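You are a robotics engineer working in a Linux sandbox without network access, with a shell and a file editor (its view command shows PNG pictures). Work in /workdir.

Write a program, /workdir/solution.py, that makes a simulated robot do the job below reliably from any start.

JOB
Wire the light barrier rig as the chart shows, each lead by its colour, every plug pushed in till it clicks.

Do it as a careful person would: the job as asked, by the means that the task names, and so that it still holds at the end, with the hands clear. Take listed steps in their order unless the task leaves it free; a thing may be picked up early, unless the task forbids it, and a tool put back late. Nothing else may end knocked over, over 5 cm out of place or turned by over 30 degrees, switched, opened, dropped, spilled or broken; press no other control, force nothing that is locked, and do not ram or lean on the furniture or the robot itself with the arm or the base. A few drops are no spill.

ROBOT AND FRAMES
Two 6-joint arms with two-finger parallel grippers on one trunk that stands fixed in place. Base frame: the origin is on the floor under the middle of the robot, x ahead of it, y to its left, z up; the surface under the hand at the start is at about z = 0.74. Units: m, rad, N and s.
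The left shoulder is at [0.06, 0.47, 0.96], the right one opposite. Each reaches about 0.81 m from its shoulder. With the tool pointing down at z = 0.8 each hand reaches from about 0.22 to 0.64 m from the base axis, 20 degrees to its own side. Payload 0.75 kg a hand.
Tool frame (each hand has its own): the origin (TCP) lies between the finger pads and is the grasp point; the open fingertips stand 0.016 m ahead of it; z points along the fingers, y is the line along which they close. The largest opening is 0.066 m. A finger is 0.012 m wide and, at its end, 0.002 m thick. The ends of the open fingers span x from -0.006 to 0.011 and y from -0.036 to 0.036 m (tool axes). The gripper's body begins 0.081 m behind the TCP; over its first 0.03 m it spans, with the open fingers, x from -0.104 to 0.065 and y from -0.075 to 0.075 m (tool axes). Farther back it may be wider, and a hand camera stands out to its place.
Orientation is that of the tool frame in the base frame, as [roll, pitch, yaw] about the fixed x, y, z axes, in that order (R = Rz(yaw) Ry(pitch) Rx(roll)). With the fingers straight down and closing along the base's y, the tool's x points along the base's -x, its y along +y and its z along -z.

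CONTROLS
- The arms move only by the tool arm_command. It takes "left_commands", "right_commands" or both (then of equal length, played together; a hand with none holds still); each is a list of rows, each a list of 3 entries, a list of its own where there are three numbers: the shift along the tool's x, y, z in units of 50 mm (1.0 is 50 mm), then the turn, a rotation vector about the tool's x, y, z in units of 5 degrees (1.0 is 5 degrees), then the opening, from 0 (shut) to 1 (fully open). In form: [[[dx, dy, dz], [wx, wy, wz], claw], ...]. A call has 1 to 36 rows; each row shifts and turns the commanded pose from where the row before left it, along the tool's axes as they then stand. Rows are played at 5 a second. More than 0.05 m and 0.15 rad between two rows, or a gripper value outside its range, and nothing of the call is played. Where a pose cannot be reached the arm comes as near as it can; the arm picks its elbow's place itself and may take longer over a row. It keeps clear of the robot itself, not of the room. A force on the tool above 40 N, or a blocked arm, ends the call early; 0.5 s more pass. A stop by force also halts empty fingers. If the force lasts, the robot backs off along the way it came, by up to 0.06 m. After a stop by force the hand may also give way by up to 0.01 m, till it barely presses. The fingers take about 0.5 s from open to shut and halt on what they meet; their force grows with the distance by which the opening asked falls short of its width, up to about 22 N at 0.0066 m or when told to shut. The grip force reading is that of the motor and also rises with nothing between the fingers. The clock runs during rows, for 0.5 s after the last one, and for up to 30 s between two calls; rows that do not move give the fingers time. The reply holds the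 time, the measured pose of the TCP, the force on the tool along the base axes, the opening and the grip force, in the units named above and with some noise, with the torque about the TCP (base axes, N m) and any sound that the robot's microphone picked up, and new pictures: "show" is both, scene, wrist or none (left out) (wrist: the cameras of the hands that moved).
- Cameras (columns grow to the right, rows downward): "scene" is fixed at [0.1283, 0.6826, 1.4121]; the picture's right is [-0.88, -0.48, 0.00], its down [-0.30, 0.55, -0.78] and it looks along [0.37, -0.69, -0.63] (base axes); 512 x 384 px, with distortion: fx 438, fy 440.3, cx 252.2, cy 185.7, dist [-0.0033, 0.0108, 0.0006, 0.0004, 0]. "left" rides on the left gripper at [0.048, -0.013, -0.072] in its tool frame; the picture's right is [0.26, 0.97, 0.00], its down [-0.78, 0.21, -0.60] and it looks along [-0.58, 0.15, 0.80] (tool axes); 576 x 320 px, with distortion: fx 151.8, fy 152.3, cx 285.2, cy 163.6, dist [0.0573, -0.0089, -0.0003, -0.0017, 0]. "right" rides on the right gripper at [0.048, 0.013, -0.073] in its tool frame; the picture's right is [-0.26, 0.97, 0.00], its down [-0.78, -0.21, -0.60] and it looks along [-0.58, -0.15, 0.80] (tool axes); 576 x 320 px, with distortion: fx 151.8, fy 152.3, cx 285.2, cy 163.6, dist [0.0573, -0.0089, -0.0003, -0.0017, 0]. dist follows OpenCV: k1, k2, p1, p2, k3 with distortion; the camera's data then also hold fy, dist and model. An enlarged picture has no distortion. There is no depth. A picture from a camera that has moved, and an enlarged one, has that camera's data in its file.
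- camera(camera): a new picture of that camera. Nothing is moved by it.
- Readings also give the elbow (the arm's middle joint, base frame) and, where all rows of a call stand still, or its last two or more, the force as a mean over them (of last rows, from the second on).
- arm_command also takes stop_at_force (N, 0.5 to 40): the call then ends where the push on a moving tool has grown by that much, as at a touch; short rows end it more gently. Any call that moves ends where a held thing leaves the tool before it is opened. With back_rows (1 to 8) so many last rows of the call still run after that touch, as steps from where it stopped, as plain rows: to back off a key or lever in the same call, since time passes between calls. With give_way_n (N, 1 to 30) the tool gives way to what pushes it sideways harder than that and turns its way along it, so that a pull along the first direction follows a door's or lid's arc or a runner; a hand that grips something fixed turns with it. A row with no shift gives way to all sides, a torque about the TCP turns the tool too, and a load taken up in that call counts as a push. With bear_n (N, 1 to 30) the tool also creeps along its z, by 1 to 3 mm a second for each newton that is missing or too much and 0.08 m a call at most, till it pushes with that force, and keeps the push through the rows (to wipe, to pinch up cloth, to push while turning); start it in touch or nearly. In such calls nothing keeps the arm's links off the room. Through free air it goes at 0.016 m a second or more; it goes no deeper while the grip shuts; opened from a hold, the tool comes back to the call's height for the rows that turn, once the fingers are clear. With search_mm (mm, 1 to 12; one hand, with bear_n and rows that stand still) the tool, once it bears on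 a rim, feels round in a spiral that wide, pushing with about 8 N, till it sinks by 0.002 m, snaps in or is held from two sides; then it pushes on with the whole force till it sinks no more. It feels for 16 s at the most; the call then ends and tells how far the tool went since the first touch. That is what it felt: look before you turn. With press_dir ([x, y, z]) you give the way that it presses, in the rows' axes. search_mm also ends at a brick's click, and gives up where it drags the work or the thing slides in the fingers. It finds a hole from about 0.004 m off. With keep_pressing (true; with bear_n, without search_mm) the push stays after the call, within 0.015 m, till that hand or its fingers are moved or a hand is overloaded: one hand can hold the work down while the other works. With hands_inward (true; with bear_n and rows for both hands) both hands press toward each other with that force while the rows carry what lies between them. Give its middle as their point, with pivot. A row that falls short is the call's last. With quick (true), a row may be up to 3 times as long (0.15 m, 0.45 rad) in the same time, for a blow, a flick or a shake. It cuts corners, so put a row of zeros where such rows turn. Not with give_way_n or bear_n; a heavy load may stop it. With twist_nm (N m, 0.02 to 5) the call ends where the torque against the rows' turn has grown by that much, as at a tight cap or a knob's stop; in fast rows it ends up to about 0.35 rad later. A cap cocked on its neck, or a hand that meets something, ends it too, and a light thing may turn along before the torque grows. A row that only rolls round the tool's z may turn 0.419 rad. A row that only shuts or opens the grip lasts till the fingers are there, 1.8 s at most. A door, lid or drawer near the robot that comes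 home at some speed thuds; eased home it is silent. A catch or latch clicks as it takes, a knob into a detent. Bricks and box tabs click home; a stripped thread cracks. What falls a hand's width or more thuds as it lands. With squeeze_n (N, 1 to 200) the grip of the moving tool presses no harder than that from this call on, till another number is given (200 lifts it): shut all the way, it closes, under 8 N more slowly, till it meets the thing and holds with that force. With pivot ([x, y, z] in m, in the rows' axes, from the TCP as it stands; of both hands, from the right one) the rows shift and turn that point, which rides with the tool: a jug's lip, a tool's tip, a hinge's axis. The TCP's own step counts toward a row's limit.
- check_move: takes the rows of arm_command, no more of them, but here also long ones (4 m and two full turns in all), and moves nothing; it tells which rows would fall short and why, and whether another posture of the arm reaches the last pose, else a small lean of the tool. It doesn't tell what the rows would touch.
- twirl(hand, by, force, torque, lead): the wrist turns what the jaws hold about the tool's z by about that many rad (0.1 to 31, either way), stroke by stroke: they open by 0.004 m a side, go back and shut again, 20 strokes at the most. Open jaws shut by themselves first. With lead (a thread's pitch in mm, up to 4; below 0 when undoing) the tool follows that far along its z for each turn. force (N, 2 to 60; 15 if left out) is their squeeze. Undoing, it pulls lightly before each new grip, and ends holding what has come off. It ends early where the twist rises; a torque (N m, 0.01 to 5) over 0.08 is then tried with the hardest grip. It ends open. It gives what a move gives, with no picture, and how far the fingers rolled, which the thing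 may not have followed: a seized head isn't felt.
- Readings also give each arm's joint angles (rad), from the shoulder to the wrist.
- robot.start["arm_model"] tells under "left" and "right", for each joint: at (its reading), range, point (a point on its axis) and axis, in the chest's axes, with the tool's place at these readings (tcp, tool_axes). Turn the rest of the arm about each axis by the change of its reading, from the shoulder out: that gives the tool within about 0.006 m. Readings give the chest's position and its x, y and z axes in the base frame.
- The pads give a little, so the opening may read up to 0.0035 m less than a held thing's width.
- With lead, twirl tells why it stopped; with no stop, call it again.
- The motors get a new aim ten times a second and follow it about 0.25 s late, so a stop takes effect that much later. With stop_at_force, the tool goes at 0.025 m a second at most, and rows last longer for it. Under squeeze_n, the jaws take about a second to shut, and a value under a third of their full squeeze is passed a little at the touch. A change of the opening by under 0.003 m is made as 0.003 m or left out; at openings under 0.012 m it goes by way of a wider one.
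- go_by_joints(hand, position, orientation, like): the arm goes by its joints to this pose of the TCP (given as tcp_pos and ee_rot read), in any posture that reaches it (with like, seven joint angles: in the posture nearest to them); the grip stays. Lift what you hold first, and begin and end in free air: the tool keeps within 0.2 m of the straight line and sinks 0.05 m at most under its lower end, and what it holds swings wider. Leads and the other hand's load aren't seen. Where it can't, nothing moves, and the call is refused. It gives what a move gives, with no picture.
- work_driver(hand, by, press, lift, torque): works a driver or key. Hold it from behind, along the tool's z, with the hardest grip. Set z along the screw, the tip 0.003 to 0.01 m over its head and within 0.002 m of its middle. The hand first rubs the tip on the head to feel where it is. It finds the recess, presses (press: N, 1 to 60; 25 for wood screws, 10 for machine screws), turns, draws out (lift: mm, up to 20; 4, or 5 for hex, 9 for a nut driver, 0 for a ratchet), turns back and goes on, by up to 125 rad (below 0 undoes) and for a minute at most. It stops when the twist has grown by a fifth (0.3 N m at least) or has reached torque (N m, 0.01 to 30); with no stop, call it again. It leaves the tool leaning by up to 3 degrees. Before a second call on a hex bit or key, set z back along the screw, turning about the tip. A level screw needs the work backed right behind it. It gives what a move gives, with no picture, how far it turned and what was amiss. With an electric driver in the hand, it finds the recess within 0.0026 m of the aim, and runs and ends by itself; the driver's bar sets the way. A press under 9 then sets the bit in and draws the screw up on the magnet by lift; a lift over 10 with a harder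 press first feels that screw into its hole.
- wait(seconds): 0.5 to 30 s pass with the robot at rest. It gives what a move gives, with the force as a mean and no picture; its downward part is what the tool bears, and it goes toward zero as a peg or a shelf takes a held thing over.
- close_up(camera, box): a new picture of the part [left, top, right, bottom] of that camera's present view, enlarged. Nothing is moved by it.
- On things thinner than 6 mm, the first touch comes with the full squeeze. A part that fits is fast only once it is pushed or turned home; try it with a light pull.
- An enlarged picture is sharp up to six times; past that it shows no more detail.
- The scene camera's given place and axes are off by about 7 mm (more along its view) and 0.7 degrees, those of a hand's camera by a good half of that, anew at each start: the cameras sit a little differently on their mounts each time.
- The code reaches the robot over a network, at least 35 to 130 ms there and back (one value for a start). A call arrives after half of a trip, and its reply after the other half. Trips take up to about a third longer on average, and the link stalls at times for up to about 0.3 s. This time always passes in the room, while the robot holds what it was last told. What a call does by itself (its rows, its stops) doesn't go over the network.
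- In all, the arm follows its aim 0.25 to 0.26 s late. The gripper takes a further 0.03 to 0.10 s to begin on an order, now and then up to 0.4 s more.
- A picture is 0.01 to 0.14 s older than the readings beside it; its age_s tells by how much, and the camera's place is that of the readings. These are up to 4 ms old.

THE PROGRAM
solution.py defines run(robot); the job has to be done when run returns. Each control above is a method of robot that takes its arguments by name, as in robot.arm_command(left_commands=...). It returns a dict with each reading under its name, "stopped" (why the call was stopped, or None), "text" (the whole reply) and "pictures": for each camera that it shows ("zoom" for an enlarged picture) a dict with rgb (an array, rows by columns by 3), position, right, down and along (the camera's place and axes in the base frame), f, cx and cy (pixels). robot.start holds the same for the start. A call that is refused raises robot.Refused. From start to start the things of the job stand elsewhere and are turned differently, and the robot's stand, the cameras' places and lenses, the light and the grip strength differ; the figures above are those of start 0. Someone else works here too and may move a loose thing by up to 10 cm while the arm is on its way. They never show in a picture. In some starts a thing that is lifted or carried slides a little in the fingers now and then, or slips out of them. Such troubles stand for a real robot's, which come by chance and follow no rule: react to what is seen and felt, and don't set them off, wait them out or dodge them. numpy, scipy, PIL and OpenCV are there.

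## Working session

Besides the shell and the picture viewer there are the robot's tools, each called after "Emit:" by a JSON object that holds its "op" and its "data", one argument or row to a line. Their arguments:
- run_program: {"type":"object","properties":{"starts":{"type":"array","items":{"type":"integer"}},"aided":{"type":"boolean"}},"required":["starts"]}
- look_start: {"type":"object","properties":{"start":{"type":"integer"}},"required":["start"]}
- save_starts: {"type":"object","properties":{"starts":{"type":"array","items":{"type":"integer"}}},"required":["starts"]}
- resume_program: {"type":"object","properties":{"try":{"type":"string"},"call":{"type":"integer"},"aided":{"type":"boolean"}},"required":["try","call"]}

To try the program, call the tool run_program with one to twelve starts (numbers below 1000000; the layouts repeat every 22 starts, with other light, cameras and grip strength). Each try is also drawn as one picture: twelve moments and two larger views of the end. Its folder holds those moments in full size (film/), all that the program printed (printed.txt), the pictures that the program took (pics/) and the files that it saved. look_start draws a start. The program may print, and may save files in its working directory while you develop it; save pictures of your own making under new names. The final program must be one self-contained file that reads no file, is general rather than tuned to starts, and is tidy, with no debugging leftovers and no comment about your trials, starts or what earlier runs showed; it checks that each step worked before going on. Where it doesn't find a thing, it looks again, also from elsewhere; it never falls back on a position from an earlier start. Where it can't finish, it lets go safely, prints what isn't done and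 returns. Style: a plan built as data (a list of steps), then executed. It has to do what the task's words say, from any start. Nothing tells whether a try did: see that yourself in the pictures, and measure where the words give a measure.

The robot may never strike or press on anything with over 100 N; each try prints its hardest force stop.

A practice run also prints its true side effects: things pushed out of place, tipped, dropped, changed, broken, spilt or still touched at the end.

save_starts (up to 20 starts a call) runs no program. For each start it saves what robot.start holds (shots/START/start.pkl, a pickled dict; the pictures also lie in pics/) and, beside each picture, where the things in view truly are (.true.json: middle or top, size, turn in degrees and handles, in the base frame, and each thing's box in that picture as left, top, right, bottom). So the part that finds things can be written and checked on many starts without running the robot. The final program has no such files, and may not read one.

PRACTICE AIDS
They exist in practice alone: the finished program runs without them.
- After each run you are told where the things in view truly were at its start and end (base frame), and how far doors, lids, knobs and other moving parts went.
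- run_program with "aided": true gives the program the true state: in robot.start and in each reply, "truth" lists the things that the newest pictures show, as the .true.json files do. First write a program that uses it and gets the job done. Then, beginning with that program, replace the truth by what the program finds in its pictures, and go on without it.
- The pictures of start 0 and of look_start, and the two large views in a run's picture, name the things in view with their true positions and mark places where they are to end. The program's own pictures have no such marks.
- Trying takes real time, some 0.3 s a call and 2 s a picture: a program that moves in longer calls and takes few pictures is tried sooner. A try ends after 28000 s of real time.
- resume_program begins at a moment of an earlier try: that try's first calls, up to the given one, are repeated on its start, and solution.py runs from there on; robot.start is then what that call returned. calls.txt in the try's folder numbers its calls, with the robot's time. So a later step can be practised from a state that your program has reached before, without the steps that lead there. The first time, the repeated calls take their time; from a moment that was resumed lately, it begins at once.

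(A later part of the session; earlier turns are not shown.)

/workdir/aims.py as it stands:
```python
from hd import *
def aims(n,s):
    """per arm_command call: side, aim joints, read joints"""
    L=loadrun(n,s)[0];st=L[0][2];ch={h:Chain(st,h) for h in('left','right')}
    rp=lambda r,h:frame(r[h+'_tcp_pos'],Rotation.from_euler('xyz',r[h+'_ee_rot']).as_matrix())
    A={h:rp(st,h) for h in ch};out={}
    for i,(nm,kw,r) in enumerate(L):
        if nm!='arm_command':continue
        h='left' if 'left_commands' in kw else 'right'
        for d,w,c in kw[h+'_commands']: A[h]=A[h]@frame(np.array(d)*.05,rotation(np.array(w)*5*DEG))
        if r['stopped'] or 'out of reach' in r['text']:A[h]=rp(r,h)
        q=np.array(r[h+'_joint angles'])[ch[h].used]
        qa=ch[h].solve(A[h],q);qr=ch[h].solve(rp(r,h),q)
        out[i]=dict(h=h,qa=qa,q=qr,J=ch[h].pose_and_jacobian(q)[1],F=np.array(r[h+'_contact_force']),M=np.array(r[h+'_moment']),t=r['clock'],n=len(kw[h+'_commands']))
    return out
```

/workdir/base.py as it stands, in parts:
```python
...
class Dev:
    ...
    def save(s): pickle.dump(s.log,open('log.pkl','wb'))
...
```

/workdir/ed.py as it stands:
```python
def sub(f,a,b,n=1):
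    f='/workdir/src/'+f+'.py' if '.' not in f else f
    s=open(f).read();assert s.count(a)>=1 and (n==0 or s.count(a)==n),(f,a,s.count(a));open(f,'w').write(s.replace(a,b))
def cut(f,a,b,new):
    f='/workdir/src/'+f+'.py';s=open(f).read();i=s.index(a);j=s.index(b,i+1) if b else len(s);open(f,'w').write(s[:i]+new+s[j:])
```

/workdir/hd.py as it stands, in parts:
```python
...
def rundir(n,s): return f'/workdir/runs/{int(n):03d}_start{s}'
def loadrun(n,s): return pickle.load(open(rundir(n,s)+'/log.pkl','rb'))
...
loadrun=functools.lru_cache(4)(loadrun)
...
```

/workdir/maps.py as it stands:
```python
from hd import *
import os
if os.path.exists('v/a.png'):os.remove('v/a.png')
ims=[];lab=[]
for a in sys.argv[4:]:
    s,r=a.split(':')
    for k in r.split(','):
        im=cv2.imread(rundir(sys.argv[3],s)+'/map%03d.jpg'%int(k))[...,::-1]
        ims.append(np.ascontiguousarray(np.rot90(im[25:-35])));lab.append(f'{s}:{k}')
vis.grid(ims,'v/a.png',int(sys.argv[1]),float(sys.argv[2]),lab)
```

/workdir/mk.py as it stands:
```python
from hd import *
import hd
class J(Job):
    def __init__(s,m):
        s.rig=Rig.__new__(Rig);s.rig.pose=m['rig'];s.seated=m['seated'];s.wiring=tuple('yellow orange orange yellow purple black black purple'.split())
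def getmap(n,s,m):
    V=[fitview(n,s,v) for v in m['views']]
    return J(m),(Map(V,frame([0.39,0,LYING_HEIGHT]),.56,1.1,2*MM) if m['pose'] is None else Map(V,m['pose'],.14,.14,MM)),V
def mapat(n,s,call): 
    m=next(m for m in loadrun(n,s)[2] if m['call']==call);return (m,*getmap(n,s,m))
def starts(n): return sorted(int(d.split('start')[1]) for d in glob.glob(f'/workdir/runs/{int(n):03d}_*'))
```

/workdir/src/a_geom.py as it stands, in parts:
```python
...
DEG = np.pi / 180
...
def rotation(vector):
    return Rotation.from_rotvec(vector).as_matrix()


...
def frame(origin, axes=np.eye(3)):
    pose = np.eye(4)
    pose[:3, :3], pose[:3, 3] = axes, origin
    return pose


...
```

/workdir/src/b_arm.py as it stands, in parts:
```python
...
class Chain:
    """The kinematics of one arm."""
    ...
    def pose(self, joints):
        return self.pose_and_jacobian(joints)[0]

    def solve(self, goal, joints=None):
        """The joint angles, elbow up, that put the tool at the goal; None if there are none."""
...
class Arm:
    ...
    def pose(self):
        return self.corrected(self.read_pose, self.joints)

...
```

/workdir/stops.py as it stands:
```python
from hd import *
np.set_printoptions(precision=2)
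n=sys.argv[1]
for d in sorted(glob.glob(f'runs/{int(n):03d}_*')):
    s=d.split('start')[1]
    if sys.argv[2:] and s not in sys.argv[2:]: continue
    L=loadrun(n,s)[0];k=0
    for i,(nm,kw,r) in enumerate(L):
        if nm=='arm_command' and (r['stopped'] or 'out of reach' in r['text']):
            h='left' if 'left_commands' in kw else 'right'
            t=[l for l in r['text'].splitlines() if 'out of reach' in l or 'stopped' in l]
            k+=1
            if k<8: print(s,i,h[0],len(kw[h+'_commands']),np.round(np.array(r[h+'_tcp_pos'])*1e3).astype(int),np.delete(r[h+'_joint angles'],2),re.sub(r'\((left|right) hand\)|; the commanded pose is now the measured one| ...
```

Emit:
{"op": "run_program", "data": {
  "starts": [0,1,3,4,5,7,10,13,14,21],
  "aided": true
}}

```text
start 0: the program ran to its end; ended at 959 s after 908 calls; force stops 3, the hardest at 40 N; side effects: orange lead b on the floor; picture: runs/026_start0/film.png
truly, at the start (base frame, m): yellow lead middle [0.324, 0.308, 0.743]; yellow plug middle [0.316, 0.149, 0.747], turned 178.0 degrees; yellow plug middle [0.362, 0.153, 0.747], turned 16.0 degrees; orange lead middle [0.36, -0.143, 0.748]; orange plug middle [0.373, 0.012, 0.747], turned 164.0 degrees; orange plug middle [0.418, 0.004, 0.747], turned -7.0 degrees; black lead middle [0.468, 0.329, 0.743]; black plug middle [0.477, 0.169, 0.747], turned 180.0 degrees; black plug middle [0.522, 0.179, 0.747], turned -176.0 degrees; purple lead middle [0.415, -0.232, 0.743]; purple plug middle [0.32, -0.104, 0.747], turned -158.0 degrees; purple plug middle [0.36, -0.082, 0.747], turned 36.0 degrees
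truly, at the end (base frame, m): yellow lead middle [0.408, 0.18, 0.755]; yellow plug middle [0.545, 0.034, 0.776], turned 93.0 degrees; yellow plug middle [0.545, 0.325, 0.776], turned 77.0 degrees; orange lead middle [0.225, -0.089, 0.043]; orange plug middle [0.207, 0.024, 0.054], turned -149.0 degrees; orange plug middle [0.313, 0.04, 0.013], turned 17.0 degrees; black lead middle [0.412, -0.117, 0.759]; black plug middle [0.545, -0.185, 0.776], turned 93.0 degrees; black plug middle [0.545, -0.062, 0.774], turned -95.0 degrees; purple lead middle [0.406, -0.168, 0.763]; purple plug middle [0.545, -0.015, 0.776], turned 94.0 degrees; purple plug middle [0.545, -0.305, 0.774], turned 71.0 degrees

start 1: the program ran to its end; ended at 977 s after 915 calls; force stops 1, the hardest at 40 N; side effects: none; picture: runs/026_start1/film.png
truly, at the start (base frame, m): yellow lead middle [0.246, 0.323, 0.743]; yellow plug middle [0.284, 0.167, 0.747], turned -163.0 degrees; yellow plug middle [0.327, 0.185, 0.747], turned 32.0 degrees; orange lead middle [0.357, -0.259, 0.744]; orange plug middle [0.425, -0.113, 0.748], turned 164.0 degrees; orange plug middle [0.452, -0.135, 0.748], turned -35.0 degrees; black lead middle [0.431, 0.205, 0.743]; black plug middle [0.437, 0.045, 0.747], turned 179.0 degrees; black plug middle [0.482, 0.053, 0.747], turned -178.0 degrees; purple lead middle [0.363, -0.114, 0.743]; purple plug middle [0.274, 0.019, 0.747], turned -160.0 degrees; purple plug middle [0.316, 0.039, 0.747], turned -155.0 degrees; wiring chart middle [0.743, -0.01, 0.873], turned -79.0 degrees
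truly, at the end (base frame, m): yellow lead middle [0.357, 0.179, 0.755]; yellow plug middle [0.495, 0.034, 0.776], turned -93.0 degrees; yellow plug middle [0.495, 0.325, 0.776], turned 111.0 degrees; orange lead middle [0.417, 0.044, 0.769]; orange plug middle [0.495, 0.203, 0.776], turned 94.0 degrees; orange plug middle [0.495, 0.082, 0.776], turned -91.0 degrees; black lead middle [0.423, -0.071, 0.774]; black plug middle [0.495, -0.185, 0.776], turned 90.0 degrees; black plug middle [0.495, -0.062, 0.777], turned -87.0 degrees; purple lead middle [0.407, -0.121, 0.762]; purple plug middle [0.495, -0.014, 0.776], turned -92.0 degrees; purple plug middle [0.496, -0.305, 0.776], turned 91.0 degrees

start 3: the program ran to its end; ended at 900 s after 813 calls; force stops 0; side effects: none; picture: runs/026_start3/film.png
truly, at the start (base frame, m): yellow lead middle [0.274, 0.339, 0.743]; yellow plug middle [0.211, 0.192, 0.747], turned 157.0 degrees; yellow plug middle [0.256, 0.18, 0.747], turned -5.0 degrees; orange lead middle [0.41, -0.189, 0.743]; orange plug middle [0.32, -0.064, 0.747], turned -150.0 degrees; orange plug middle [0.357, -0.038, 0.747], turned 38.0 degrees; black lead middle [0.428, 0.305, 0.743]; black plug middle [0.359, 0.166, 0.747], turned 139.0 degrees; black plug middle [0.399, 0.145, 0.747], turned 150.0 degrees; purple lead middle [0.28, -0.297, 0.743]; purple plug middle [0.237, -0.143, 0.747], turned 32.0 degrees; wiring chart middle [0.668, -0.07, 0.873], turned -90.0 degrees
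truly, at the end (base frame, m): yellow lead middle [0.318, 0.161, 0.76]; yellow plug middle [0.445, 0.034, 0.776], turned -97.0 degrees; yellow plug middle [0.445, 0.325, 0.777], turned -74.0 degrees; orange lead middle [0.303, 0.155, 0.76]; orange plug middle [0.445, 0.082, 0.776], turned 91.0 degrees; orange plug middle [0.445, 0.205, 0.776], turned 90.0 degrees; black lead middle [0.301, -0.118, 0.758]; black plug middle [0.445, -0.185, 0.776], turned 89.0 degrees; black plug middle [0.445, -0.062, 0.776], turned -90.0 degrees; purple lead middle [0.307, -0.158, 0.76]; purple plug middle [0.445, -0.014, 0.776], turned -85.0 degrees; purple plug middle [0.445, -0.305, 0.777], turned -99.0 degrees

start 4: the program ran to its end; ended at 1109 s after 917 calls; force stops 0; side effects: none; picture: runs/026_start4/film.png
truly, at the start (base frame, m): yellow lead middle [0.235, 0.14, 0.743]; yellow plug middle [0.258, -0.018, 0.747], turned -167.0 degrees; yellow plug middle [0.302, -0.005, 0.747], turned -174.0 degrees; orange lead middle [0.363, -0.254, 0.743]; orange plug middle [0.384, -0.093, 0.747], turned 146.0 degrees; orange plug middle [0.424, -0.116, 0.747], turned -26.0 degrees; black lead middle [0.365, 0.153, 0.743]; black plug middle [0.385, -0.006, 0.747], turned -176.0 degrees; black plug middle [0.429, 0.006, 0.747], turned -172.0 degrees; purple lead middle [0.307, -0.447, 0.743]; purple plug middle [0.275, -0.291, 0.747], turned 174.0 degrees; purple plug middle [0.321, -0.288, 0.747], turned 10.0 degrees; wiring chart middle [0.723, -0.13, 0.873], turned -88.0 degrees
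truly, at the end (base frame, m): yellow lead middle [0.415, 0.118, 0.759]; yellow plug middle [0.495, -0.066, 0.776], turned -92.0 degrees; yellow plug middle [0.495, 0.225, 0.776], turned -96.0 degrees; orange lead middle [0.262, 0.046, 0.707]; orange plug middle [0.176, 0.069, 0.49], turned -104.0 degrees; orange plug middle [0.495, -0.017, 0.775], turned -93.0 degrees; black lead middle [0.353, -0.233, 0.758]; black plug middle [0.496, -0.285, 0.776], turned -90.0 degrees; black plug middle [0.495, -0.163, 0.776], turned -87.0 degrees; purple lead middle [0.391, -0.263, 0.757]; purple plug middle [0.495, -0.114, 0.776], turned -89.0 degrees; purple plug middle [0.495, -0.405, 0.777], turned 102.0 degrees

start 5: the program ran to its end; ended at 876 s after 774 calls; force stops 2, the hardest at 40 N; side effects: none; picture: runs/026_start5/film.png
truly, at the start (base frame, m): yellow lead middle [0.296, 0.335, 0.744]; yellow plug middle [0.324, 0.178, 0.747], turned -167.0 degrees; yellow plug middle [0.368, 0.192, 0.747], turned 140.0 degrees; orange lead middle [0.402, -0.197, 0.743]; orange plug middle [0.446, -0.043, 0.747], turned 146.0 degrees; orange plug middle [0.487, -0.062, 0.747], turned 143.0 degrees; black lead middle [0.353, 0.224, 0.743]; black plug middle [0.377, 0.065, 0.747], turned 180.0 degrees; black plug middle [0.421, 0.079, 0.747], turned -174.0 degrees; purple lead middle [0.367, -0.316, 0.744]; purple plug middle [0.318, -0.163, 0.747], turned 150.0 degrees; purple plug middle [0.365, -0.157, 0.747], turned 13.0 degrees
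truly, at the end (base frame, m): yellow lead middle [0.407, 0.182, 0.753]; yellow plug middle [0.545, 0.035, 0.776], turned 119.0 degrees; yellow plug middle [0.545, 0.325, 0.776], turned 96.0 degrees; orange lead middle [0.45, 0.06, 0.764]; black lead middle [0.398, -0.125, 0.758]; black plug middle [0.545, -0.185, 0.775], turned -76.0 degrees; black plug middle [0.545, -0.062, 0.776], turned 87.0 degrees; purple lead middle [0.427, -0.12, 0.757]; purple plug middle [0.545, -0.016, 0.776], turned 94.0 degrees; purple plug middle [0.544, -0.304, 0.776], turned 83.0 degrees

start 7: the program ran to its end; ended at 695 s after 609 calls; force stops 0; side effects: none; picture: runs/026_start7/film.png
truly, at the start (base frame, m): yellow lead middle [0.46, 0.162, 0.743]; yellow plug middle [0.362, 0.043, 0.747], turned 149.0 degrees; yellow plug middle [0.397, 0.011, 0.747], turned -27.0 degrees; orange lead middle [0.507, -0.243, 0.743]; orange plug middle [0.445, -0.101, 0.747], turned -160.0 degrees; orange plug middle [0.486, -0.082, 0.747], turned 28.0 degrees; black lead middle [0.526, 0.303, 0.744]; black plug middle [0.47, 0.155, 0.748], turned -16.0 degrees; black plug middle [0.515, 0.141, 0.747], turned 158.0 degrees; purple lead middle [0.294, -0.255, 0.743]; purple plug middle [0.333, -0.1, 0.747], turned 151.0 degrees; purple plug middle [0.375, -0.117, 0.747], turned -16.0 degrees
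truly, at the end (base frame, m): yellow lead middle [0.43, 0.179, 0.761]; yellow plug middle [0.545, 0.034, 0.775], turned -85.0 degrees; yellow plug middle [0.545, 0.325, 0.777], turned 100.0 degrees; orange lead middle [0.398, 0.14, 0.758]; orange plug middle [0.545, 0.205, 0.776], turned -95.0 degrees; black lead middle [0.405, -0.133, 0.757]; black plug middle [0.544, -0.185, 0.775], turned 105.0 degrees; black plug middle [0.545, -0.062, 0.776], turned -92.0 degrees; purple lead middle [0.408, -0.161, 0.755]; purple plug middle [0.545, -0.015, 0.776], turned 90.0 degrees; purple plug middle [0.545, -0.305, 0.777], turned 97.0 degrees

start 10: the program ran to its end; ended at 923 s after 782 calls; force stops 1, the hardest at 40 N; side effects: none; picture: runs/026_start10/film.png
truly, at the start (base frame, m): yellow lead middle [0.241, 0.26, 0.744]; yellow plug middle [0.219, 0.114, 0.747], turned 17.0 degrees; yellow plug middle [0.272, 0.094, 0.747], turned 6.0 degrees; orange lead middle [0.433, -0.325, 0.743]; orange plug middle [0.407, -0.167, 0.747], turned 174.0 degrees; orange plug middle [0.453, -0.166, 0.747], turned 9.0 degrees; black lead middle [0.263, 0.238, 0.748]; black plug middle [0.315, 0.096, 0.747], turned -163.0 degrees; black plug middle [0.353, 0.102, 0.747], turned -146.0 degrees; purple lead middle [0.291, -0.253, 0.743]; purple plug middle [0.244, -0.1, 0.747], turned -179.0 degrees; purple plug middle [0.289, -0.093, 0.747], turned 17.0 degrees
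truly, at the end (base frame, m): yellow lead middle [0.358, 0.18, 0.754]; yellow plug middle [0.495, 0.325, 0.777], turned -42.0 degrees; orange lead middle [0.356, 0.174, 0.765]; orange plug middle [0.495, 0.082, 0.776], turned 90.0 degrees; orange plug middle [0.495, 0.205, 0.777], turned 90.0 degrees; black lead middle [0.348, -0.116, 0.758]; black plug middle [0.495, -0.185, 0.776], turned -90.0 degrees; black plug middle [0.495, -0.062, 0.776], turned 89.0 degrees; purple lead middle [0.362, -0.157, 0.751]; purple plug middle [0.495, -0.305, 0.776], turned 90.0 degrees

start 13: the program ran to its end; ended at 1150 s after 1012 calls; force stops 2, the hardest at 40 N; side effects: purple lead a on the floor; purple lead b on the floor; picture: runs/026_start13/film.png
truly, at the start (base frame, m): yellow lead middle [0.328, 0.349, 0.743]; yellow plug middle [0.298, 0.187, 0.747], turned 34.0 degrees; yellow plug middle [0.348, 0.195, 0.748], turned -180.0 degrees; orange lead middle [0.334, -0.183, 0.743]; orange plug middle [0.401, -0.038, 0.747], turned 140.0 degrees; orange plug middle [0.439, -0.063, 0.747], turned -26.0 degrees; black lead middle [0.336, 0.328, 0.745]; black plug middle [0.398, 0.174, 0.747], turned 40.0 degrees; black plug middle [0.435, 0.211, 0.747], turned -157.0 degrees; purple lead middle [0.418, -0.087, 0.748]; purple plug middle [0.316, 0.033, 0.747], turned -153.0 degrees; purple plug middle [0.355, 0.056, 0.747], turned 36.0 degrees; wiring chart middle [0.71, 0.013, 0.873], turned -96.0 degrees
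truly, at the end (base frame, m): yellow lead middle [0.383, 0.177, 0.754]; yellow plug middle [0.494, 0.325, 0.776], turned 92.0 degrees; yellow plug middle [0.495, 0.034, 0.775], turned -105.0 degrees; orange lead middle [0.349, 0.128, 0.761]; orange plug middle [0.495, 0.082, 0.776], turned 90.0 degrees; orange plug middle [0.495, 0.205, 0.776], turned -88.0 degrees; black lead middle [0.348, -0.121, 0.761]; black plug middle [0.495, -0.185, 0.776], turned -90.0 degrees; black plug middle [0.495, -0.062, 0.776], turned -90.0 degrees; purple lead middle [0.314, -0.7, 0.006]; purple plug middle [0.337, -0.537, 0.008], turned -44.0 degrees; purple plug middle [0.336, -0.606, 0.008], turned -69.0 degrees

start 14: the program ran to its end; ended at 778 s after 719 calls; force stops 0; side effects: none; picture: runs/026_start14/film.png
truly, at the start (base frame, m): yellow lead middle [0.24, 0.297, 0.743]; yellow plug middle [0.215, 0.14, 0.747], turned 171.0 degrees; yellow plug middle [0.262, 0.139, 0.747], turned 9.0 degrees; orange lead middle [0.252, -0.252, 0.745]; orange plug middle [0.309, -0.111, 0.748], turned 159.0 degrees; orange plug middle [0.349, -0.118, 0.747], turned -1.0 degrees; black lead middle [0.434, 0.271, 0.743]; black plug middle [0.392, 0.122, 0.747], turned 149.0 degrees; black plug middle [0.435, 0.109, 0.747], turned 160.0 degrees; purple lead middle [0.239, -0.177, 0.745]; purple plug middle [0.218, -0.019, 0.747], turned 179.0 degrees; purple plug middle [0.262, -0.019, 0.747], turned 175.0 degrees; wiring chart middle [0.671, 0.047, 0.873], turned -85.0 degrees
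truly, at the end (base frame, m): yellow lead middle [0.308, 0.178, 0.754]; yellow plug middle [0.445, 0.034, 0.775], turned -102.0 degrees; yellow plug middle [0.445, 0.325, 0.776], turned 89.0 degrees; orange lead middle [0.336, 0.082, 0.764]; orange plug middle [0.445, 0.082, 0.776], turned -89.0 degrees; orange plug middle [0.445, 0.205, 0.776], turned -90.0 degrees; black lead middle [0.31, -0.068, 0.771]; black plug middle [0.445, -0.185, 0.776], turned -82.0 degrees; black plug middle [0.445, -0.062, 0.776], turned 71.0 degrees; purple lead middle [0.319, -0.123, 0.765]; purple plug middle [0.445, -0.014, 0.776], turned -83.0 degrees; purple plug middle [0.446, -0.305, 0.776], turned -87.0 degrees

start 21: the program ran to its end; ended at 1180 s after 1022 calls; force stops 0; side effects: none; picture: runs/026_start21/film.png
truly, at the start (base frame, m): yellow lead middle [0.244, 0.31, 0.743]; yellow plug middle [0.211, 0.154, 0.747], turned 168.0 degrees; yellow plug middle [0.257, 0.151, 0.747], turned 6.0 degrees; orange lead middle [0.469, -0.106, 0.765]; orange plug middle [0.361, 0.003, 0.747], turned -151.0 degrees; orange plug middle [0.398, 0.029, 0.747], turned 37.0 degrees; black lead middle [0.406, 0.343, 0.743]; black plug middle [0.347, 0.2, 0.747], turned 143.0 degrees; black plug middle [0.389, 0.182, 0.747], turned 154.0 degrees; purple lead middle [0.292, -0.306, 0.743]; purple plug middle [0.283, -0.147, 0.747], turned 167.0 degrees; purple plug middle [0.328, -0.151, 0.747], turned 3.0 degrees; wiring chart middle [0.656, 0.068, 0.873], turned -91.0 degrees
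truly, at the end (base frame, m): yellow lead middle [0.378, 0.21, 0.763]; yellow plug middle [0.445, 0.084, 0.776], turned -92.0 degrees; yellow plug middle [0.445, 0.375, 0.776], turned 97.0 degrees; orange lead middle [0.217, 0.198, 0.709]; orange plug middle [0.138, 0.22, 0.488], turned -149.0 degrees; orange plug middle [0.445, 0.133, 0.776], turned -91.0 degrees; black lead middle [0.312, -0.101, 0.756]; black plug middle [0.445, -0.135, 0.776], turned -93.0 degrees; black plug middle [0.445, -0.012, 0.776], turned 91.0 degrees; purple lead middle [0.348, -0.046, 0.756]; purple plug middle [0.445, 0.036, 0.776], turned 90.0 degrees; purple plug middle [0.445, -0.253, 0.776], turned 84.0 degrees
```

```bash
cd /workdir && python brief.py 26; python stops.py 26
```

```text
== 026_start0  m90 m99 R31 lay(545,-461,50) m122 R31 lay(515,-411,50) m145 4p+ 7p+
5b r: m233 L31 lay(395,-60,-50) m257 R31 <snap>
6b r: m296 L31 lay(380,45,50) m320 R31 <snap> 3y+ 0y+
2o l: m439 TUG 28 0.00 !no_hand_get_orange_lea[439]
2o l: m448 TUG 28 0.00 !no_hand_get_orange_lea[448]
2o l: m457 TUG 28 0.00 !no_hand_get_orange_lea[457]
1o l: m466 TUG 28 0.00 !no_hand_get_orange_lea[466]
1o l: m475 TUG 28 0.00 !no_hand_get_orange_lea[475]
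1o l: m484 TUG 28 0.00 !no_hand_get_orange_lea[484] EMPTY 1 EMPTY 2
2o l: m510 R34/30/-8/0 c0.05 lay(395,75,50) m535 R22 c0.22 lay(425,30,0) <40N> ![544] lay(395,30,0) <40N>
2o l: m560 R34 lay(365,75,25) m583 m593 R16 lay(425,-15,-25) <40N> ![603]
2o l: m617 m627 R34 lay(455,15,0) <thud> <thud, thud> m651 m661 !orange_lead_does_not_s[661]
1o l: m670 m680 !orange_lead_does_not_s[680]
1o l: m689 m699 !orange_lead_does_not_s[699]
1o l: m708 m718 !orange_lead_does_not_s[718] EMPTY 1 EMPTY 2 HANGS 5 JAM HANGS 7 JAM
2o l: m783 m793 !orange_lead_does_not_s[793]
2o l: m802 m812 !orange_lead_does_not_s[812]
2o l: m821 m831 !orange_lead_does_not_s[831]
1o l: m840 m850 !orange_lead_does_not_s[850]
1o l: m859 m869 !orange_lead_does_not_s[869]
1o l: m878 m888 !orange_lead_does_not_s[888] EMPTY 1 EMPTY 2 SEATED 6 END [908 t=959] real 1379 cpu 146
== 026_start1  m88 m97 R31 lay(500,-457,50) m120 R31 lay(470,-407,50) m143 4p+ 7p+
5b r: m232 L31/20/8/0 lay(380,-45,-25) m256 R31 <snap>
6b r: m297 TUG 70 0.00 R0 PULL [359 -50] [273 -99] <pop> m318 R31 <snap> 3y+ 0y+
2o l: m435 R78 lay(395,0,-25) m459 L28 <snap>
1o l: m498 R31 lay(350,45,0) m522 R16 lay(335,90,50) m545 L25 <snap> EMPTY 5
5b r: m605 m615 TUG 70 0.00 R0 PULL [ 474 -182] [ 293 -180] <40N> ![625]
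5b r: m639 m649 TUG 70 0.00 R0 PULL [ 471 -184] [ 313 -200] <pop> m671 R31 <snap> EMPTY 6
6b r: m730 m740 TUG 36 0.00 R0 PULL [456 -89] [ 375 -143] m762 m772 TUG 11 0.47 R0/0/-8/0 !fingers_did_not_close_[781]
6b r: m793 R72/30/-17/0 c0.12 lay(380,-135,0) m818 R40 c0.18 DRAW !does_not_sit_right_in_[829] lay(350,-95,0)
6b r: m844 R25 c0.34 <snap> HANGS 7 JAM SEATED 8 END [915 t=977] real 1211 cpu 112
== 026_start10  m88 m97 R31/20/-8/0 lay(515,-452,50) m120 R31 lay(470,-403,50) m143 m153 !orange_lead_does_not_s[153] m163 m173 !orange_lead_does_not_s[173] m183 m193 !orange_lead_does_not_s[193] 4p+
7p r: m241 R16/42/-35/180 c0.12 ![250]
7p r: m261 L78/0/17/180 c0.14 !fingers_did_not_close_[273]
7p r: m285 TUG 68 0.00 R0 PULL [426 -32] [ 334 -141] m307 R31 <snap>
5b r: m346 L31 lay(365,-30,-25) m370 R31 MISS MISS <snap>
6b r: m427 L31 lay(380,0,-25) m451 R31 <snap>
3y l: m490 R46/-15/-8/0 c0.36 lay(380,-30,-50) m513 L31 <snap> 0y+
2o l: m593 m603 R28 lay(380,60,50) m626 L31 <snap>
1o l: m666 TUG 70 0.00 R0 PULL [ 342 -184] [356 -14] m688 R16 lay(395,0,-25) m711 L25 <snap> HANGS 4 <BLOCKED> ![767] SEATED 8 END [782 t=923] real 1094 cpu 101
== 026_start13  m91 m100 R31 DRAW lay(485,-456,50) m124 R31 lay(455,-406,50) m147
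4p r: m156 m166 R31 <40N> ![177]
4p r: m191 m201 R31 <thud> <40N> ![212]
4p r: m226 m236 R31/20/-8/0 <LOST> ![246]
7p r: m260 m270 !purple_lead_does_not_s[270]
7p r: m279 m289 !purple_lead_does_not_s[289]
7p r: m298 m308 !purple_lead_does_not_s[308]
5b r: m317 L31 lay(395,-75,-25) m340 R31 <snap>
6b r: m378 L31 lay(395,-75,-25) m402 R31 MISS <snap> 3y+
0y l: m492 !lead_not_where_seen[494]
0y l: m503 R72 DRAW lay(410,105,25) m528 L31 <snap>
2o l: m568 !lead_not_where_seen[573]
2o l: m582 R31/20/-8/0 lay(380,60,25) m605 L28 <thud, thud> <snap>
1o l: m645 R31 lay(335,30,-25) m669 L25 c0.11 !does_not_sit_right_in_[680] lay(350,106,0) 1o+ EMPTY 4 EMPTY 7
4p r: m751 m761 !purple_lead_does_not_s[761]
4p r: m770 m780 !purple_lead_does_not_s[780]
4p r: m789 m799 !purple_lead_does_not_s[799]
7p r: m808 m818 !purple_lead_does_not_s[818]
7p r: m827 m837 !purple_lead_does_not_s[837]
7p r: m846 m856 !purple_lead_does_not_s[856] EMPTY 4 EMPTY 7
4p r: m885 m895 !purple_lead_does_not_s[895]
4p r: m904 m914 !purple_lead_does_not_s[914]
4p r: m923 m933 !purple_lead_does_not_s[933]
7p r: m942 m952 !purple_lead_does_not_s[952]
7p r: m961 m971 !purple_lead_does_not_s[971]
7p r: m980 m990 !purple_lead_does_not_s[990] EMPTY 4 EMPTY 7 SEATED 6 END [1012 t=1150] real 1409 cpu 166
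== 026_start14  m91 m100 R31 lay(455,-459,50) m123 R31 lay(425,-410,50) m146
4p r: m155 R31/20/17/0 lay(380,-49,25) m178 R31 <snap>
7p r: m216 R40 DRAW <snap>
5b r: m257 L31/20/17/0 lay(335,0,0) m282 R31 <snap>
6b r: m322 L43 lay(380,30,25) m346 R31 <snap>
3y l: m386 L28/20/-17/0 lay(365,47,-50) m410 L31 <snap>
0y l: m449 L72 DRAW lay(395,79,-50) m473 L31 <snap>
2o l: m514 TUG 18 0.00 !no_hand_get_orange_lea[514]
2o l: m523 TUG 25 0.00 R0 PULL [ 325 -510] [296 115] m546 L31 DRAW <snap>
1o l: m587 L31/20/-8/0 <LOST> ![596] 1o+ HANGS 5 JAM HANGS 6 JAM HANGS 7 JAM SEATED 8 END [719 t=778] real 944 cpu 84
== 026_start21  m88 m97 R25/20/-8/0 lay(455,-441,50) m120
4p l: m129 R31 lay(380,75,25) m152 L31 <snap>
7p r: m192 R34 DRAW <snap>
5b r: m234 L31 lay(380,-75,-25) m258 R31 MISS MISS MISS <snap>
6b r: m330 L31 lay(395,-45,0) m354 R31 <snap>
3y l: m394 L31/20/-26/0 lay(380,78,-25) m420 L31 <snap>
0y l: m462 L40 c0.16 !fingers_did_not_close_[470]
0y l: m482 L25 c0.13 !does_not_sit_right_in_[492] lay(380,217,0)
0y l: m507 L31/20/-17/0 lay(350,169,50) m531 L31/20/-8/0 <snap>
2o l: m573 R31/30/0/0 lay(410,15,25) mat0.95 m600 m610 L31 <snap>
1o l: m650 m660 TUG 32 0.30 L0/20/-8/0 PULL [206  89] [407 318] m683 m693 TUG 34 0.29 L0 !fingers_did_not_close_[702]
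1o l: m714 m724 TUG 34 0.29 L0 !fingers_did_not_close_[733]
1o l: m745 m755 TUG 34 0.29 L0 !fingers_did_not_close_[764] EMPTY 1 HANGS 4 JAM
1o l: m814 m824 TUG 34 0.29 L0 !fingers_did_not_close_[832]
1o l: m844 m854 TUG 34 0.29 L0 !fingers_did_not_close_[863]
1o l: m875 m885 TUG 34 0.29 L0 !fingers_did_not_close_[894] EMPTY 1
1o l: m925 m935 TUG 33 0.30 L0 !fingers_did_not_close_[943]
1o l: m955 m965 TUG 34 0.29 L0 !fingers_did_not_close_[974]
1o l: m986 m996 TUG 33 0.30 !lead_not_where_seen[1001] EMPTY 1 SEATED 7 END [1022 t=1180] real 1468 cpu 137
== 026_start3  m90 m99 R31 lay(455,-456,50) m122 R31 lay(425,-406,50) m145
4p r: m154 R31/20/26/0 lay(380,-79,25) m177 R31 <snap> 7p+
5b r: m255 L31/20/8/0 lay(395,-105,-50) m279 R31 <snap>
6b r: m320 L31 lay(380,30,25) m344 R31 <snap>
3y l: m385 L28/20/-26/0 lay(380,98,-25) m409 L31 <snap>
0y l: m447 !lead_not_where_seen[451]
0y l: m460 TUG 28 0.00 !no_hand_get_yellow_lea[460]
0y l: m469 !fingers_have_no_room_t[472]
2o l: m481 !lead_not_where_seen[485]
2o l: m494 !lead_not_where_seen[496]
2o l: m505 R31 lay(350,15,25) m528 L31 <snap>
1o l: m568 R84/20/-8/0 lay(365,0,0) <BLOCKED> ![578] lay(365,0,0)
1o l: m595 R28 c0.29 lay(335,45,0) mat0.92 m618 L31 <snap> EMPTY 0 EMPTY 7 7p+
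0y l: m718 TUG 70 0.00 L0 PULL [357 119] [314 -56] m740 L37 <snap> HANGS 3 JAM SEATED 8 END [813 t=900] real 1103 cpu 105
== 026_start4  m90 m99 R31 lay(500,-499,50) m122 m132 4p+
7p r: m181 R40 c0.18 <snap>
5b r: m221 L31 lay(395,-90,-50) m245 R31 <snap> 6b+
3y r: m326 R16/20/-17/0 lay(410,-75,-25) m351 R31 <snap>
0y l: m389 R37 DRAW lay(410,45,0) m413 L25 c0.10 <snap> 2o+
1o l: m495 m505 TUG 35 0.28 L0 PULL [231 -36] [446 180] m526 m536 TUG 38 0.26 L0/20/8/0 !fingers_did_not_close_[546]
1o l: m558 m568 TUG 37 0.26 L0 !fingers_did_not_close_[578]
1o l: m590 m600 TUG 38 0.26 L0 !fingers_did_not_close_[610] EMPTY 1
1o l: m639 m649 TUG 38 0.26 L0 PULL [291  30] [445 138] m670 m680 TUG 37 0.26 L0 !fingers_did_not_close_[690]
1o l: m702 m712 TUG 37 0.26 L0 !fingers_did_not_close_[722]
1o l: m734 m744 TUG 38 0.26 L0/20/8/0 c0.15 PULL [215  61] [407  80] m767 m777 TUG 38 0.26 R0/30/-8/0 !fingers_did_not_close_[787] EMPTY 1
1o l: m818 m828 TUG 38 0.26 R0 !fingers_did_not_close_[837]
1o l: m849 m859 TUG 8 0.50 R0/0/-8/0 !fingers_did_not_close_[869]
1o l: m881 m891 TUG 38 0.26 !fingers_have_no_room_t[896] EMPTY 1 SEATED 7 END [917 t=1109] real 1268 cpu 134
== 026_start5  m89 m98 R31 lay(575,-473,25) m121 R31 lay(530,-408,50) m144 4p+ 7p+
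5b r: m232 L31 lay(395,-60,-50) m256 R31/20/8/0 <snap>
6b r: m296 L31 lay(395,-45,0) m320 R31 <snap>
3y l: m360 L40/20/-8/0 <snap> 0y+
2o l: m439 TUG 30 0.00 R0 PULL [ 325 -563] [358  94] m462 R25 DRAW lay(365,90,25) m486 L31 <snap>
1o l: m525 R16 c0.10 lay(425,30,0) m549 R16 !fingers_did_not_close_[557]
1o l: m569 R16 c0.12 lay(395,45,0) m592 R34 c0.24 lay(395,0,0) <40N> ![601] lay(425,30,0) <40N>
1o l: m617 R16/20/8/0 lay(455,30,0) m640 L31 <snap> EMPTY 4
4p r: m698 L78 DRAW lay(440,-75,-25) m723 R31 <snap> SEATED 8 END [774 t=876] real 1124 cpu 96
== 026_start7  m90 m99 R31 lay(545,-464,50) m122 R31 lay(515,-414,50) m145 4p+ 7p+
5b r: m233 L25/20/8/0 lay(395,-60,-25) m257 R31 <snap>
6b r: m294 L16 c0.10 lay(365,60,50) m318 R31 <snap>
3y l: m358 L72 lay(395,75,-25) m382 L31 <snap>
0y l: m420 L37 DRAW RELOOK <snap>
2o l: m461 !lead_not_where_seen[464]
2o l: m473 R78 lay(425,75,25) m496 L31 <snap>
1o l: m535 R31 lay(425,-15,-25) m559 L25 <snap> SEATED 8 END [609 t=695] real 831 cpu 80
0 544 r 19 [456 -65 833] [ 0.9   0.74  1.24 -0.35  0.97  0.91] stopped in row 6 : the force on the tool passed its limit at 40 N 
0 545 r 19 [454 -76 856] [ 0.9   0.69  1.25 -0.36  1.04  0.91] stopped in row 5 : the force on the tool passed its limit at 40 N 
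0 603 r 23 [ 435 -248  969] [ 0.71  0.32  1.49 -0.41  1.41  1.79] stopped in row 10 : the force on the tool passed its limit at 40 N 
1 625 r 18 [ 458 -190  775] [ 0.72  0.63  1.68 -0.41  0.67  1.15] stopped in row 4 : the force on the tool passed its limit at 40 N 
10 250 r 1 [430  10 769] [ 1.18  1.05  1.15 -1.22  1.    1.12] stopped in row 1 : the force on the tool passed its limit at 40 N 
10 767 r 1 [498 -15 783] [ 0.87  1.01  0.9  -0.27  0.94  0.95] stopped in row 1 : the arm was blocked
13 177 r 10 [370 -61 980] [ 1.03  0.39  1.35 -0.31  1.18  1.07] stopped in row 2 : the force on the tool passed its limit at 40 N 
13 212 r 6 [463 -61 774] [ 0.88  0.85  1.25 -0.36  0.81  1.19] stopped in row 6 : the force on the tool passed its limit at 40 N 
13 246 r 28 [ 355  -33 1000] [ 1.08  0.38  1.31 -0.3   1.15  1.16] stopped in row 20 : the held thing left the tool
14 596 l 20 [396 197 791] [ 0.81  0.45  1.98 -0.56  0.52  1.21] stopped in row 20 : the held thing left the tool
3 578 r 23 [ 341 -170  871] [ 0.97  0.49  1.58 -0.32  1.36  1.95] stopped in row 12 : the arm was blocked
5 601 r 12 [471 -30 812] [ 0.92  0.94  0.93 -0.33  1.11  0.99] stopped in row 4 : the force on the tool passed its limit at 40 N 
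5 602 r 11 [464 -34 809] [ 0.92  0.94  0.95 -0.33  1.13  1.  ] stopped in row 3 : the force on the tool passed its limit at 40 N 
```

```bash
cd /workdir && sed -i 's/im\[25:-35\]/im/' maps.py && python maps.py 4 0.68 26 0:122,145,439,535 1:143,297,498,605 4:122,455,495,526 21:120,573,600,650 13:147,156,191,226 3:145,255,447,568
```

```text
[ WARN:0@0.607] global loadsave.cpp:275 findDecoder imread_('/workdir/runs/026_start4/map455.jpg'): can't open/read file: check file path/integrity
Traceback (most recent call last):
  File "/workdir/maps.py", line 8, in <module>
    im=cv2.imread(rundir(sys.argv[3],s)+'/map%03d.jpg'%int(k))[...,::-1]
       ~~~~~~~~~~~~~~~~~~~~~~~~~~~~~~~~~~~~~~~~~~~~~~~~~~~~~~~^^^^^^^^^^
TypeError: 'NoneType' object is not subscriptable
```

View /workdir/v/a.png

```text
The path /workdir/v/a.png does not exist. Please provide a valid path.
```

```bash
cd /workdir && python - <<'E'
from ed import *
sub('maps.py',"        im=cv2.imread(","        k=min((int(f.split('map')[1][:-4]) for f in glob.glob(rundir(sys.argv[3],s)+'/map*.jpg')),key=lambda c:abs(c-int(k)))\n        im=cv2.imread(")
E
python maps.py 4 0.68 26 0:122,145,439,535 1:143,297,498,605 4:122,455,495,526 21:120,573,600,650 13:147,156,191,226 3:145,255,447,568
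```

```text
(no output)
```

View /workdir/v/a.png

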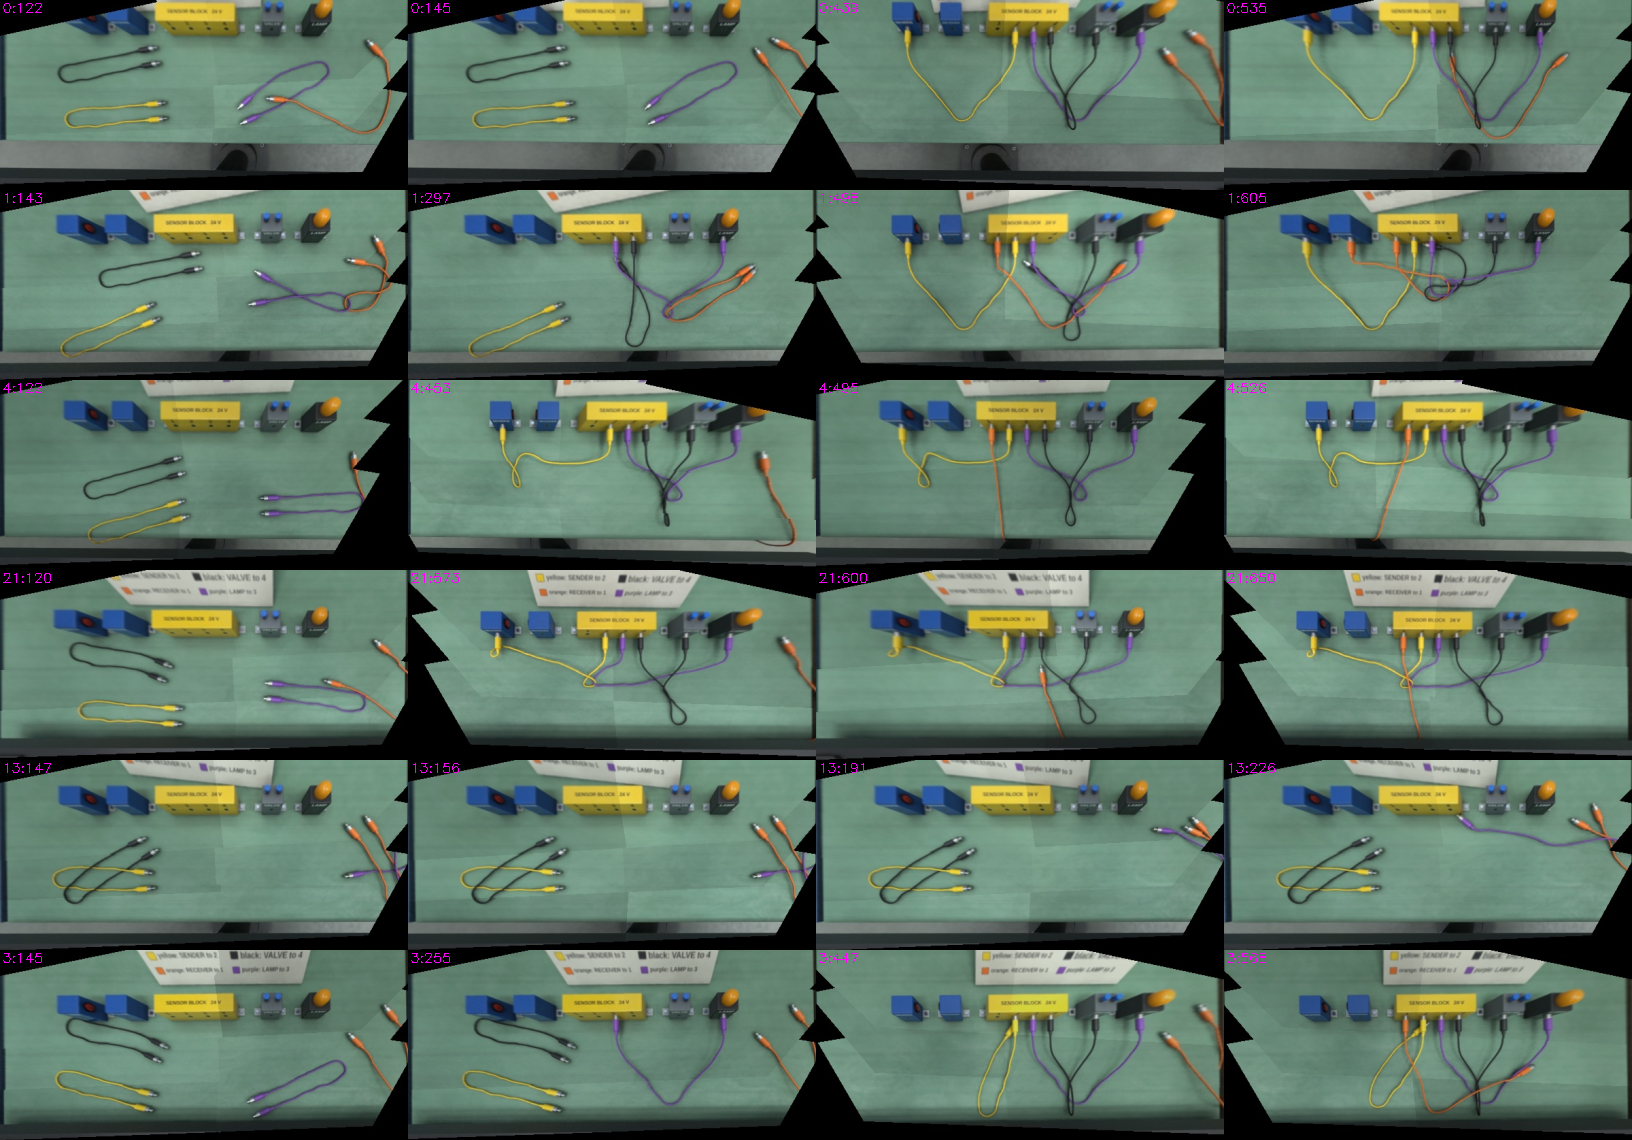

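```bash
cd /workdir && python - <<'E'
from ed import *
sub('aims.py',"        if nm!='arm_command':continue","        if nm=='go_by_joints':A[kw['hand']]=frame(kw['position'],Rotation.from_euler('xyz',kw['orientation']).as_matrix());ok[kw['hand']]=1\n        if nm!='arm_command':continue")
sub('aims.py',";out={}",";out={};ok={}")
sub('aims.py',"A[h]=rp(r,h)\n","A[h]=rp(r,h);ok[h]=0\n")
sub('aims.py',"dict(h=h,","dict(h=h,ok=ok.get(h),op=r[h+'_opening'],")
E
cat > t8.py <<'E'
from aims import *
from mk import starts
np.set_printoptions(precision=1)
D=[]
for s in starts(26):
    O=aims(26,s);last={}
    L=loadrun(26,s)[0];ch={h:Chain(L[0][2],h) for h in('left','right')}
    for i,o in O.items():
        h=o['h']
        if o['ok'] and o['n']>2 and o['qa'] is not None and o['q'] is not None and h in last and last[h] is not None:
            q=last[h];A=ch[h].pose(q);lean=np.zeros(6)
            R=L[i][1][h+'_commands']
            for k,(d,w,c) in enumerate(R):
                A=A@frame(np.array(d)*.05,rotation(np.array(w)*5*DEG))
                if k==len(R)-2: q2=ch[h].solve(A,o['qa'])
            if q2 is not None:D.append(np.r_[s,h=='left',o['qa']-o['q'],np.clip((o['qa']-q2)/.004,-1,1),o['J'][2],o['q']])
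        last[h]=o['qa']
D=np.array(D);np.save('/tmp/D.npy',D);print(len(D))
for j in range(6):
    y=D[:,2+j]*1e3;ok=abs(D[:,8+j])==1
    for name,X in(('const',np.c_[np.ones(len(D)),D[:,8+j]]),('lever',np.c_[np.ones(len(D)),D[:,8+j],D[:,14+j]])):
        b=np.linalg.lstsq(X[ok],y[ok],rcond=1e-3)[0];print(j,name,b,'%.1f'%(y-X@b)[ok].std(),end='   ')
    print('lever %.2f+-%.2f'%(D[:,14+j].mean(),D[:,14+j].std()),np.array([(y-X@b)[ok&(D[:,0]==s)&(D[:,1]==0)].mean() for s in starts(26)]))
E
python t8.py; for a in "10 370" "21 258" "13 402"; do set -- $a; grep -A17 "\[$2 " runs/026_start$1/out.txt | tail -10 | cut -c1-110; done
```

```text
2123
0 const [0.3 2.3] 4.4   0 lever [0.3 2.3 0. ] 4.4   lever 0.00+-0.00 [ 0.1 -0.2 -0.3 -0.5 -0.9  0.8  1.  -0.6  0.3  1. ]
1 const [-16.1  10.6] 8.9   1 lever [ 5.1 12.9 49.7] 7.7   lever -0.45+-0.09 [ 1.2  1.   2.9 -0.1  1.   0.2  2.7  4.1  1.8  0.1]
2 const [-7.5  8.2] 7.8   2 lever [-0.7  8.1 22.5] 7.7   lever -0.31+-0.05 [ 0.4 -1.3  1.5 -1.  -1.  -0.4 -1.4 -2.2 -3.4 -1.7]
3 const [-0.7  4.7] 6.4   3 lever [-0.9  3.4 53.4] 6.1   lever 0.00+-0.04 [ 1.3  1.6  2.3  1.1  1.2 -0.5  1.7  2.9  1.7  0.4]
4 const [-0.2  4.8] 5.4   4 lever [ 0.2  4.8 19.8] 5.4   lever -0.03+-0.04 [ 1.2 -0.4 -2.7  1.3  1.2  1.8 -0.4 -1.   1.2  3.6]
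5 const [0.7 2.7] 6.5   5 lever [ 0.7  2.7 -0. ] 6.5   lever -0.00+-0.00 [-1.  -0.  -2.   1.  -1.2  2.6 -0.1 -1.  -1.4  1.2]
  held [ 0.7 -0.4 -2.  -0.7 -0.3] sup 0.88 like 1.32 truth [-6.8 -4.9  1.6] [381 t=456]
  ring [ 0.4 -1.1 -0.9] score 0.76 unexpl 0.03 blur 1.0
     at -15.0 [-15.1   0.2  -0.2] [ 0.3 -0.1  0.1] [-11.6 -14.8   3.3]
     at -9.0 [-9.7  0.6 -0.4] [-0.3 -0.   0.2] [-11.6 -14.2   3. ]
     at -4.0 [-4.  -0.2 -0.2] [-0.3 -0.1  0.2] [-13.1 -14.7   2.9]
     at  1.5 [0.6 1.6 0.9] [ 0.4  0.1 -0.1] [-13.4 -15.1   2.5]
     F  2 [0.5 1.9 0.4] [0.3 0.2 0.2] [-15.9 -15.    2.8]
     F  4 [0.5 2.1 0.3] [0.3 0.4 0.2] [-16.8 -13.5   3.1]
     F  6 [0.5 2.1 0.3] [0.3 0.4 0.1] [-13.8  -8.    2.9]
     F  6 [0.5 2.  0.3] [ 0.3  0.3 -0. ] [-13.2  -6.3   3.1]
  held [ 0.9 -0.  -1.8 -0.  -0.8] sup 0.85 like 1.31 truth [-7.7  2.6  0.6] [269 t=292]
  ring [ 1.5 -1.2 -0.4] score 0.78 unexpl 0.03 blur 1.2
     at -15.0 [-14.9   0.7  -0.3] [-0.1  0.2  0. ] [ -9.6 -15.    2.1]
     at -9.0 [-9.1  1.1 -1.7] [ 0.1 -0.1 -0. ] [-10.1 -13.9   3. ]
     at -4.0 [-4.3  1.4 -0.6] [ 0.2 -0.1 -0. ] [-10.6 -16.    2.4]
     at  1.5 [ 0.7  1.9 -0.7] [ 0.2 -0.1  0.1] [-10.8 -15.5   2.3]
     F  2 [ 0.8  1.7 -0.7] [0.1 0.  0.3] [-11.2 -14.4   2.5]
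     F  4 [ 0.9  1.8 -0.9] [-0.1  0.1  0. ] [-14.8 -17.1   3.5]
     F  6 [ 0.8  2.  -1.2] [-0.   0.3  0.1] [-18.7 -18.2   5.3]
     F  6 [ 0.9  2.  -1.2] [-0.   0.3  0.1] [-17.2 -17.7   3. ]
  held [ 5.4  0.9  0.2 -2.6 -1. ] sup 0.78 like 1.26 truth [ 6.9 -3.4  0.3] [413 t=476]
  ring [ 1.   0.2 -0.8] score 0.73 unexpl 0.25 blur 0.7
     at -15.0 [-15.9   1.3  -0.2] [ 0.5  0.  -0. ] [-9.4 -8.4  2. ]
     at -9.0 [-9.3  0.8 -1. ] [0.1 0.4 0.1] [-10.4  -7.4   1.7]
     at -4.0 [-5.8 -0.4 -1. ] [0.  0.3 0.1] [-9.  -7.5  4. ]
     at  1.5 [-0.9  2.3 -1.6] [-0.   0.3  0.3] [-12.6  -9.    4.1]
     F  2 [-0.8  2.3 -1.7] [-0.1  0.4  0.2] [-15.1  -8.7   4.2]
     F  4 [-0.8  2.1 -1.7] [-0.1  0.3  0.2] [-15.1  -6.7   4.5]
     F  6 [-0.7  2.  -1.7] [-0.1  0.4  0.1] [-15.7  -5.2   5.5]
     F  6 [-0.6  2.1 -1.8] [-0.2  0.3 -0.1] [-16.7  -8.    6.2]
```

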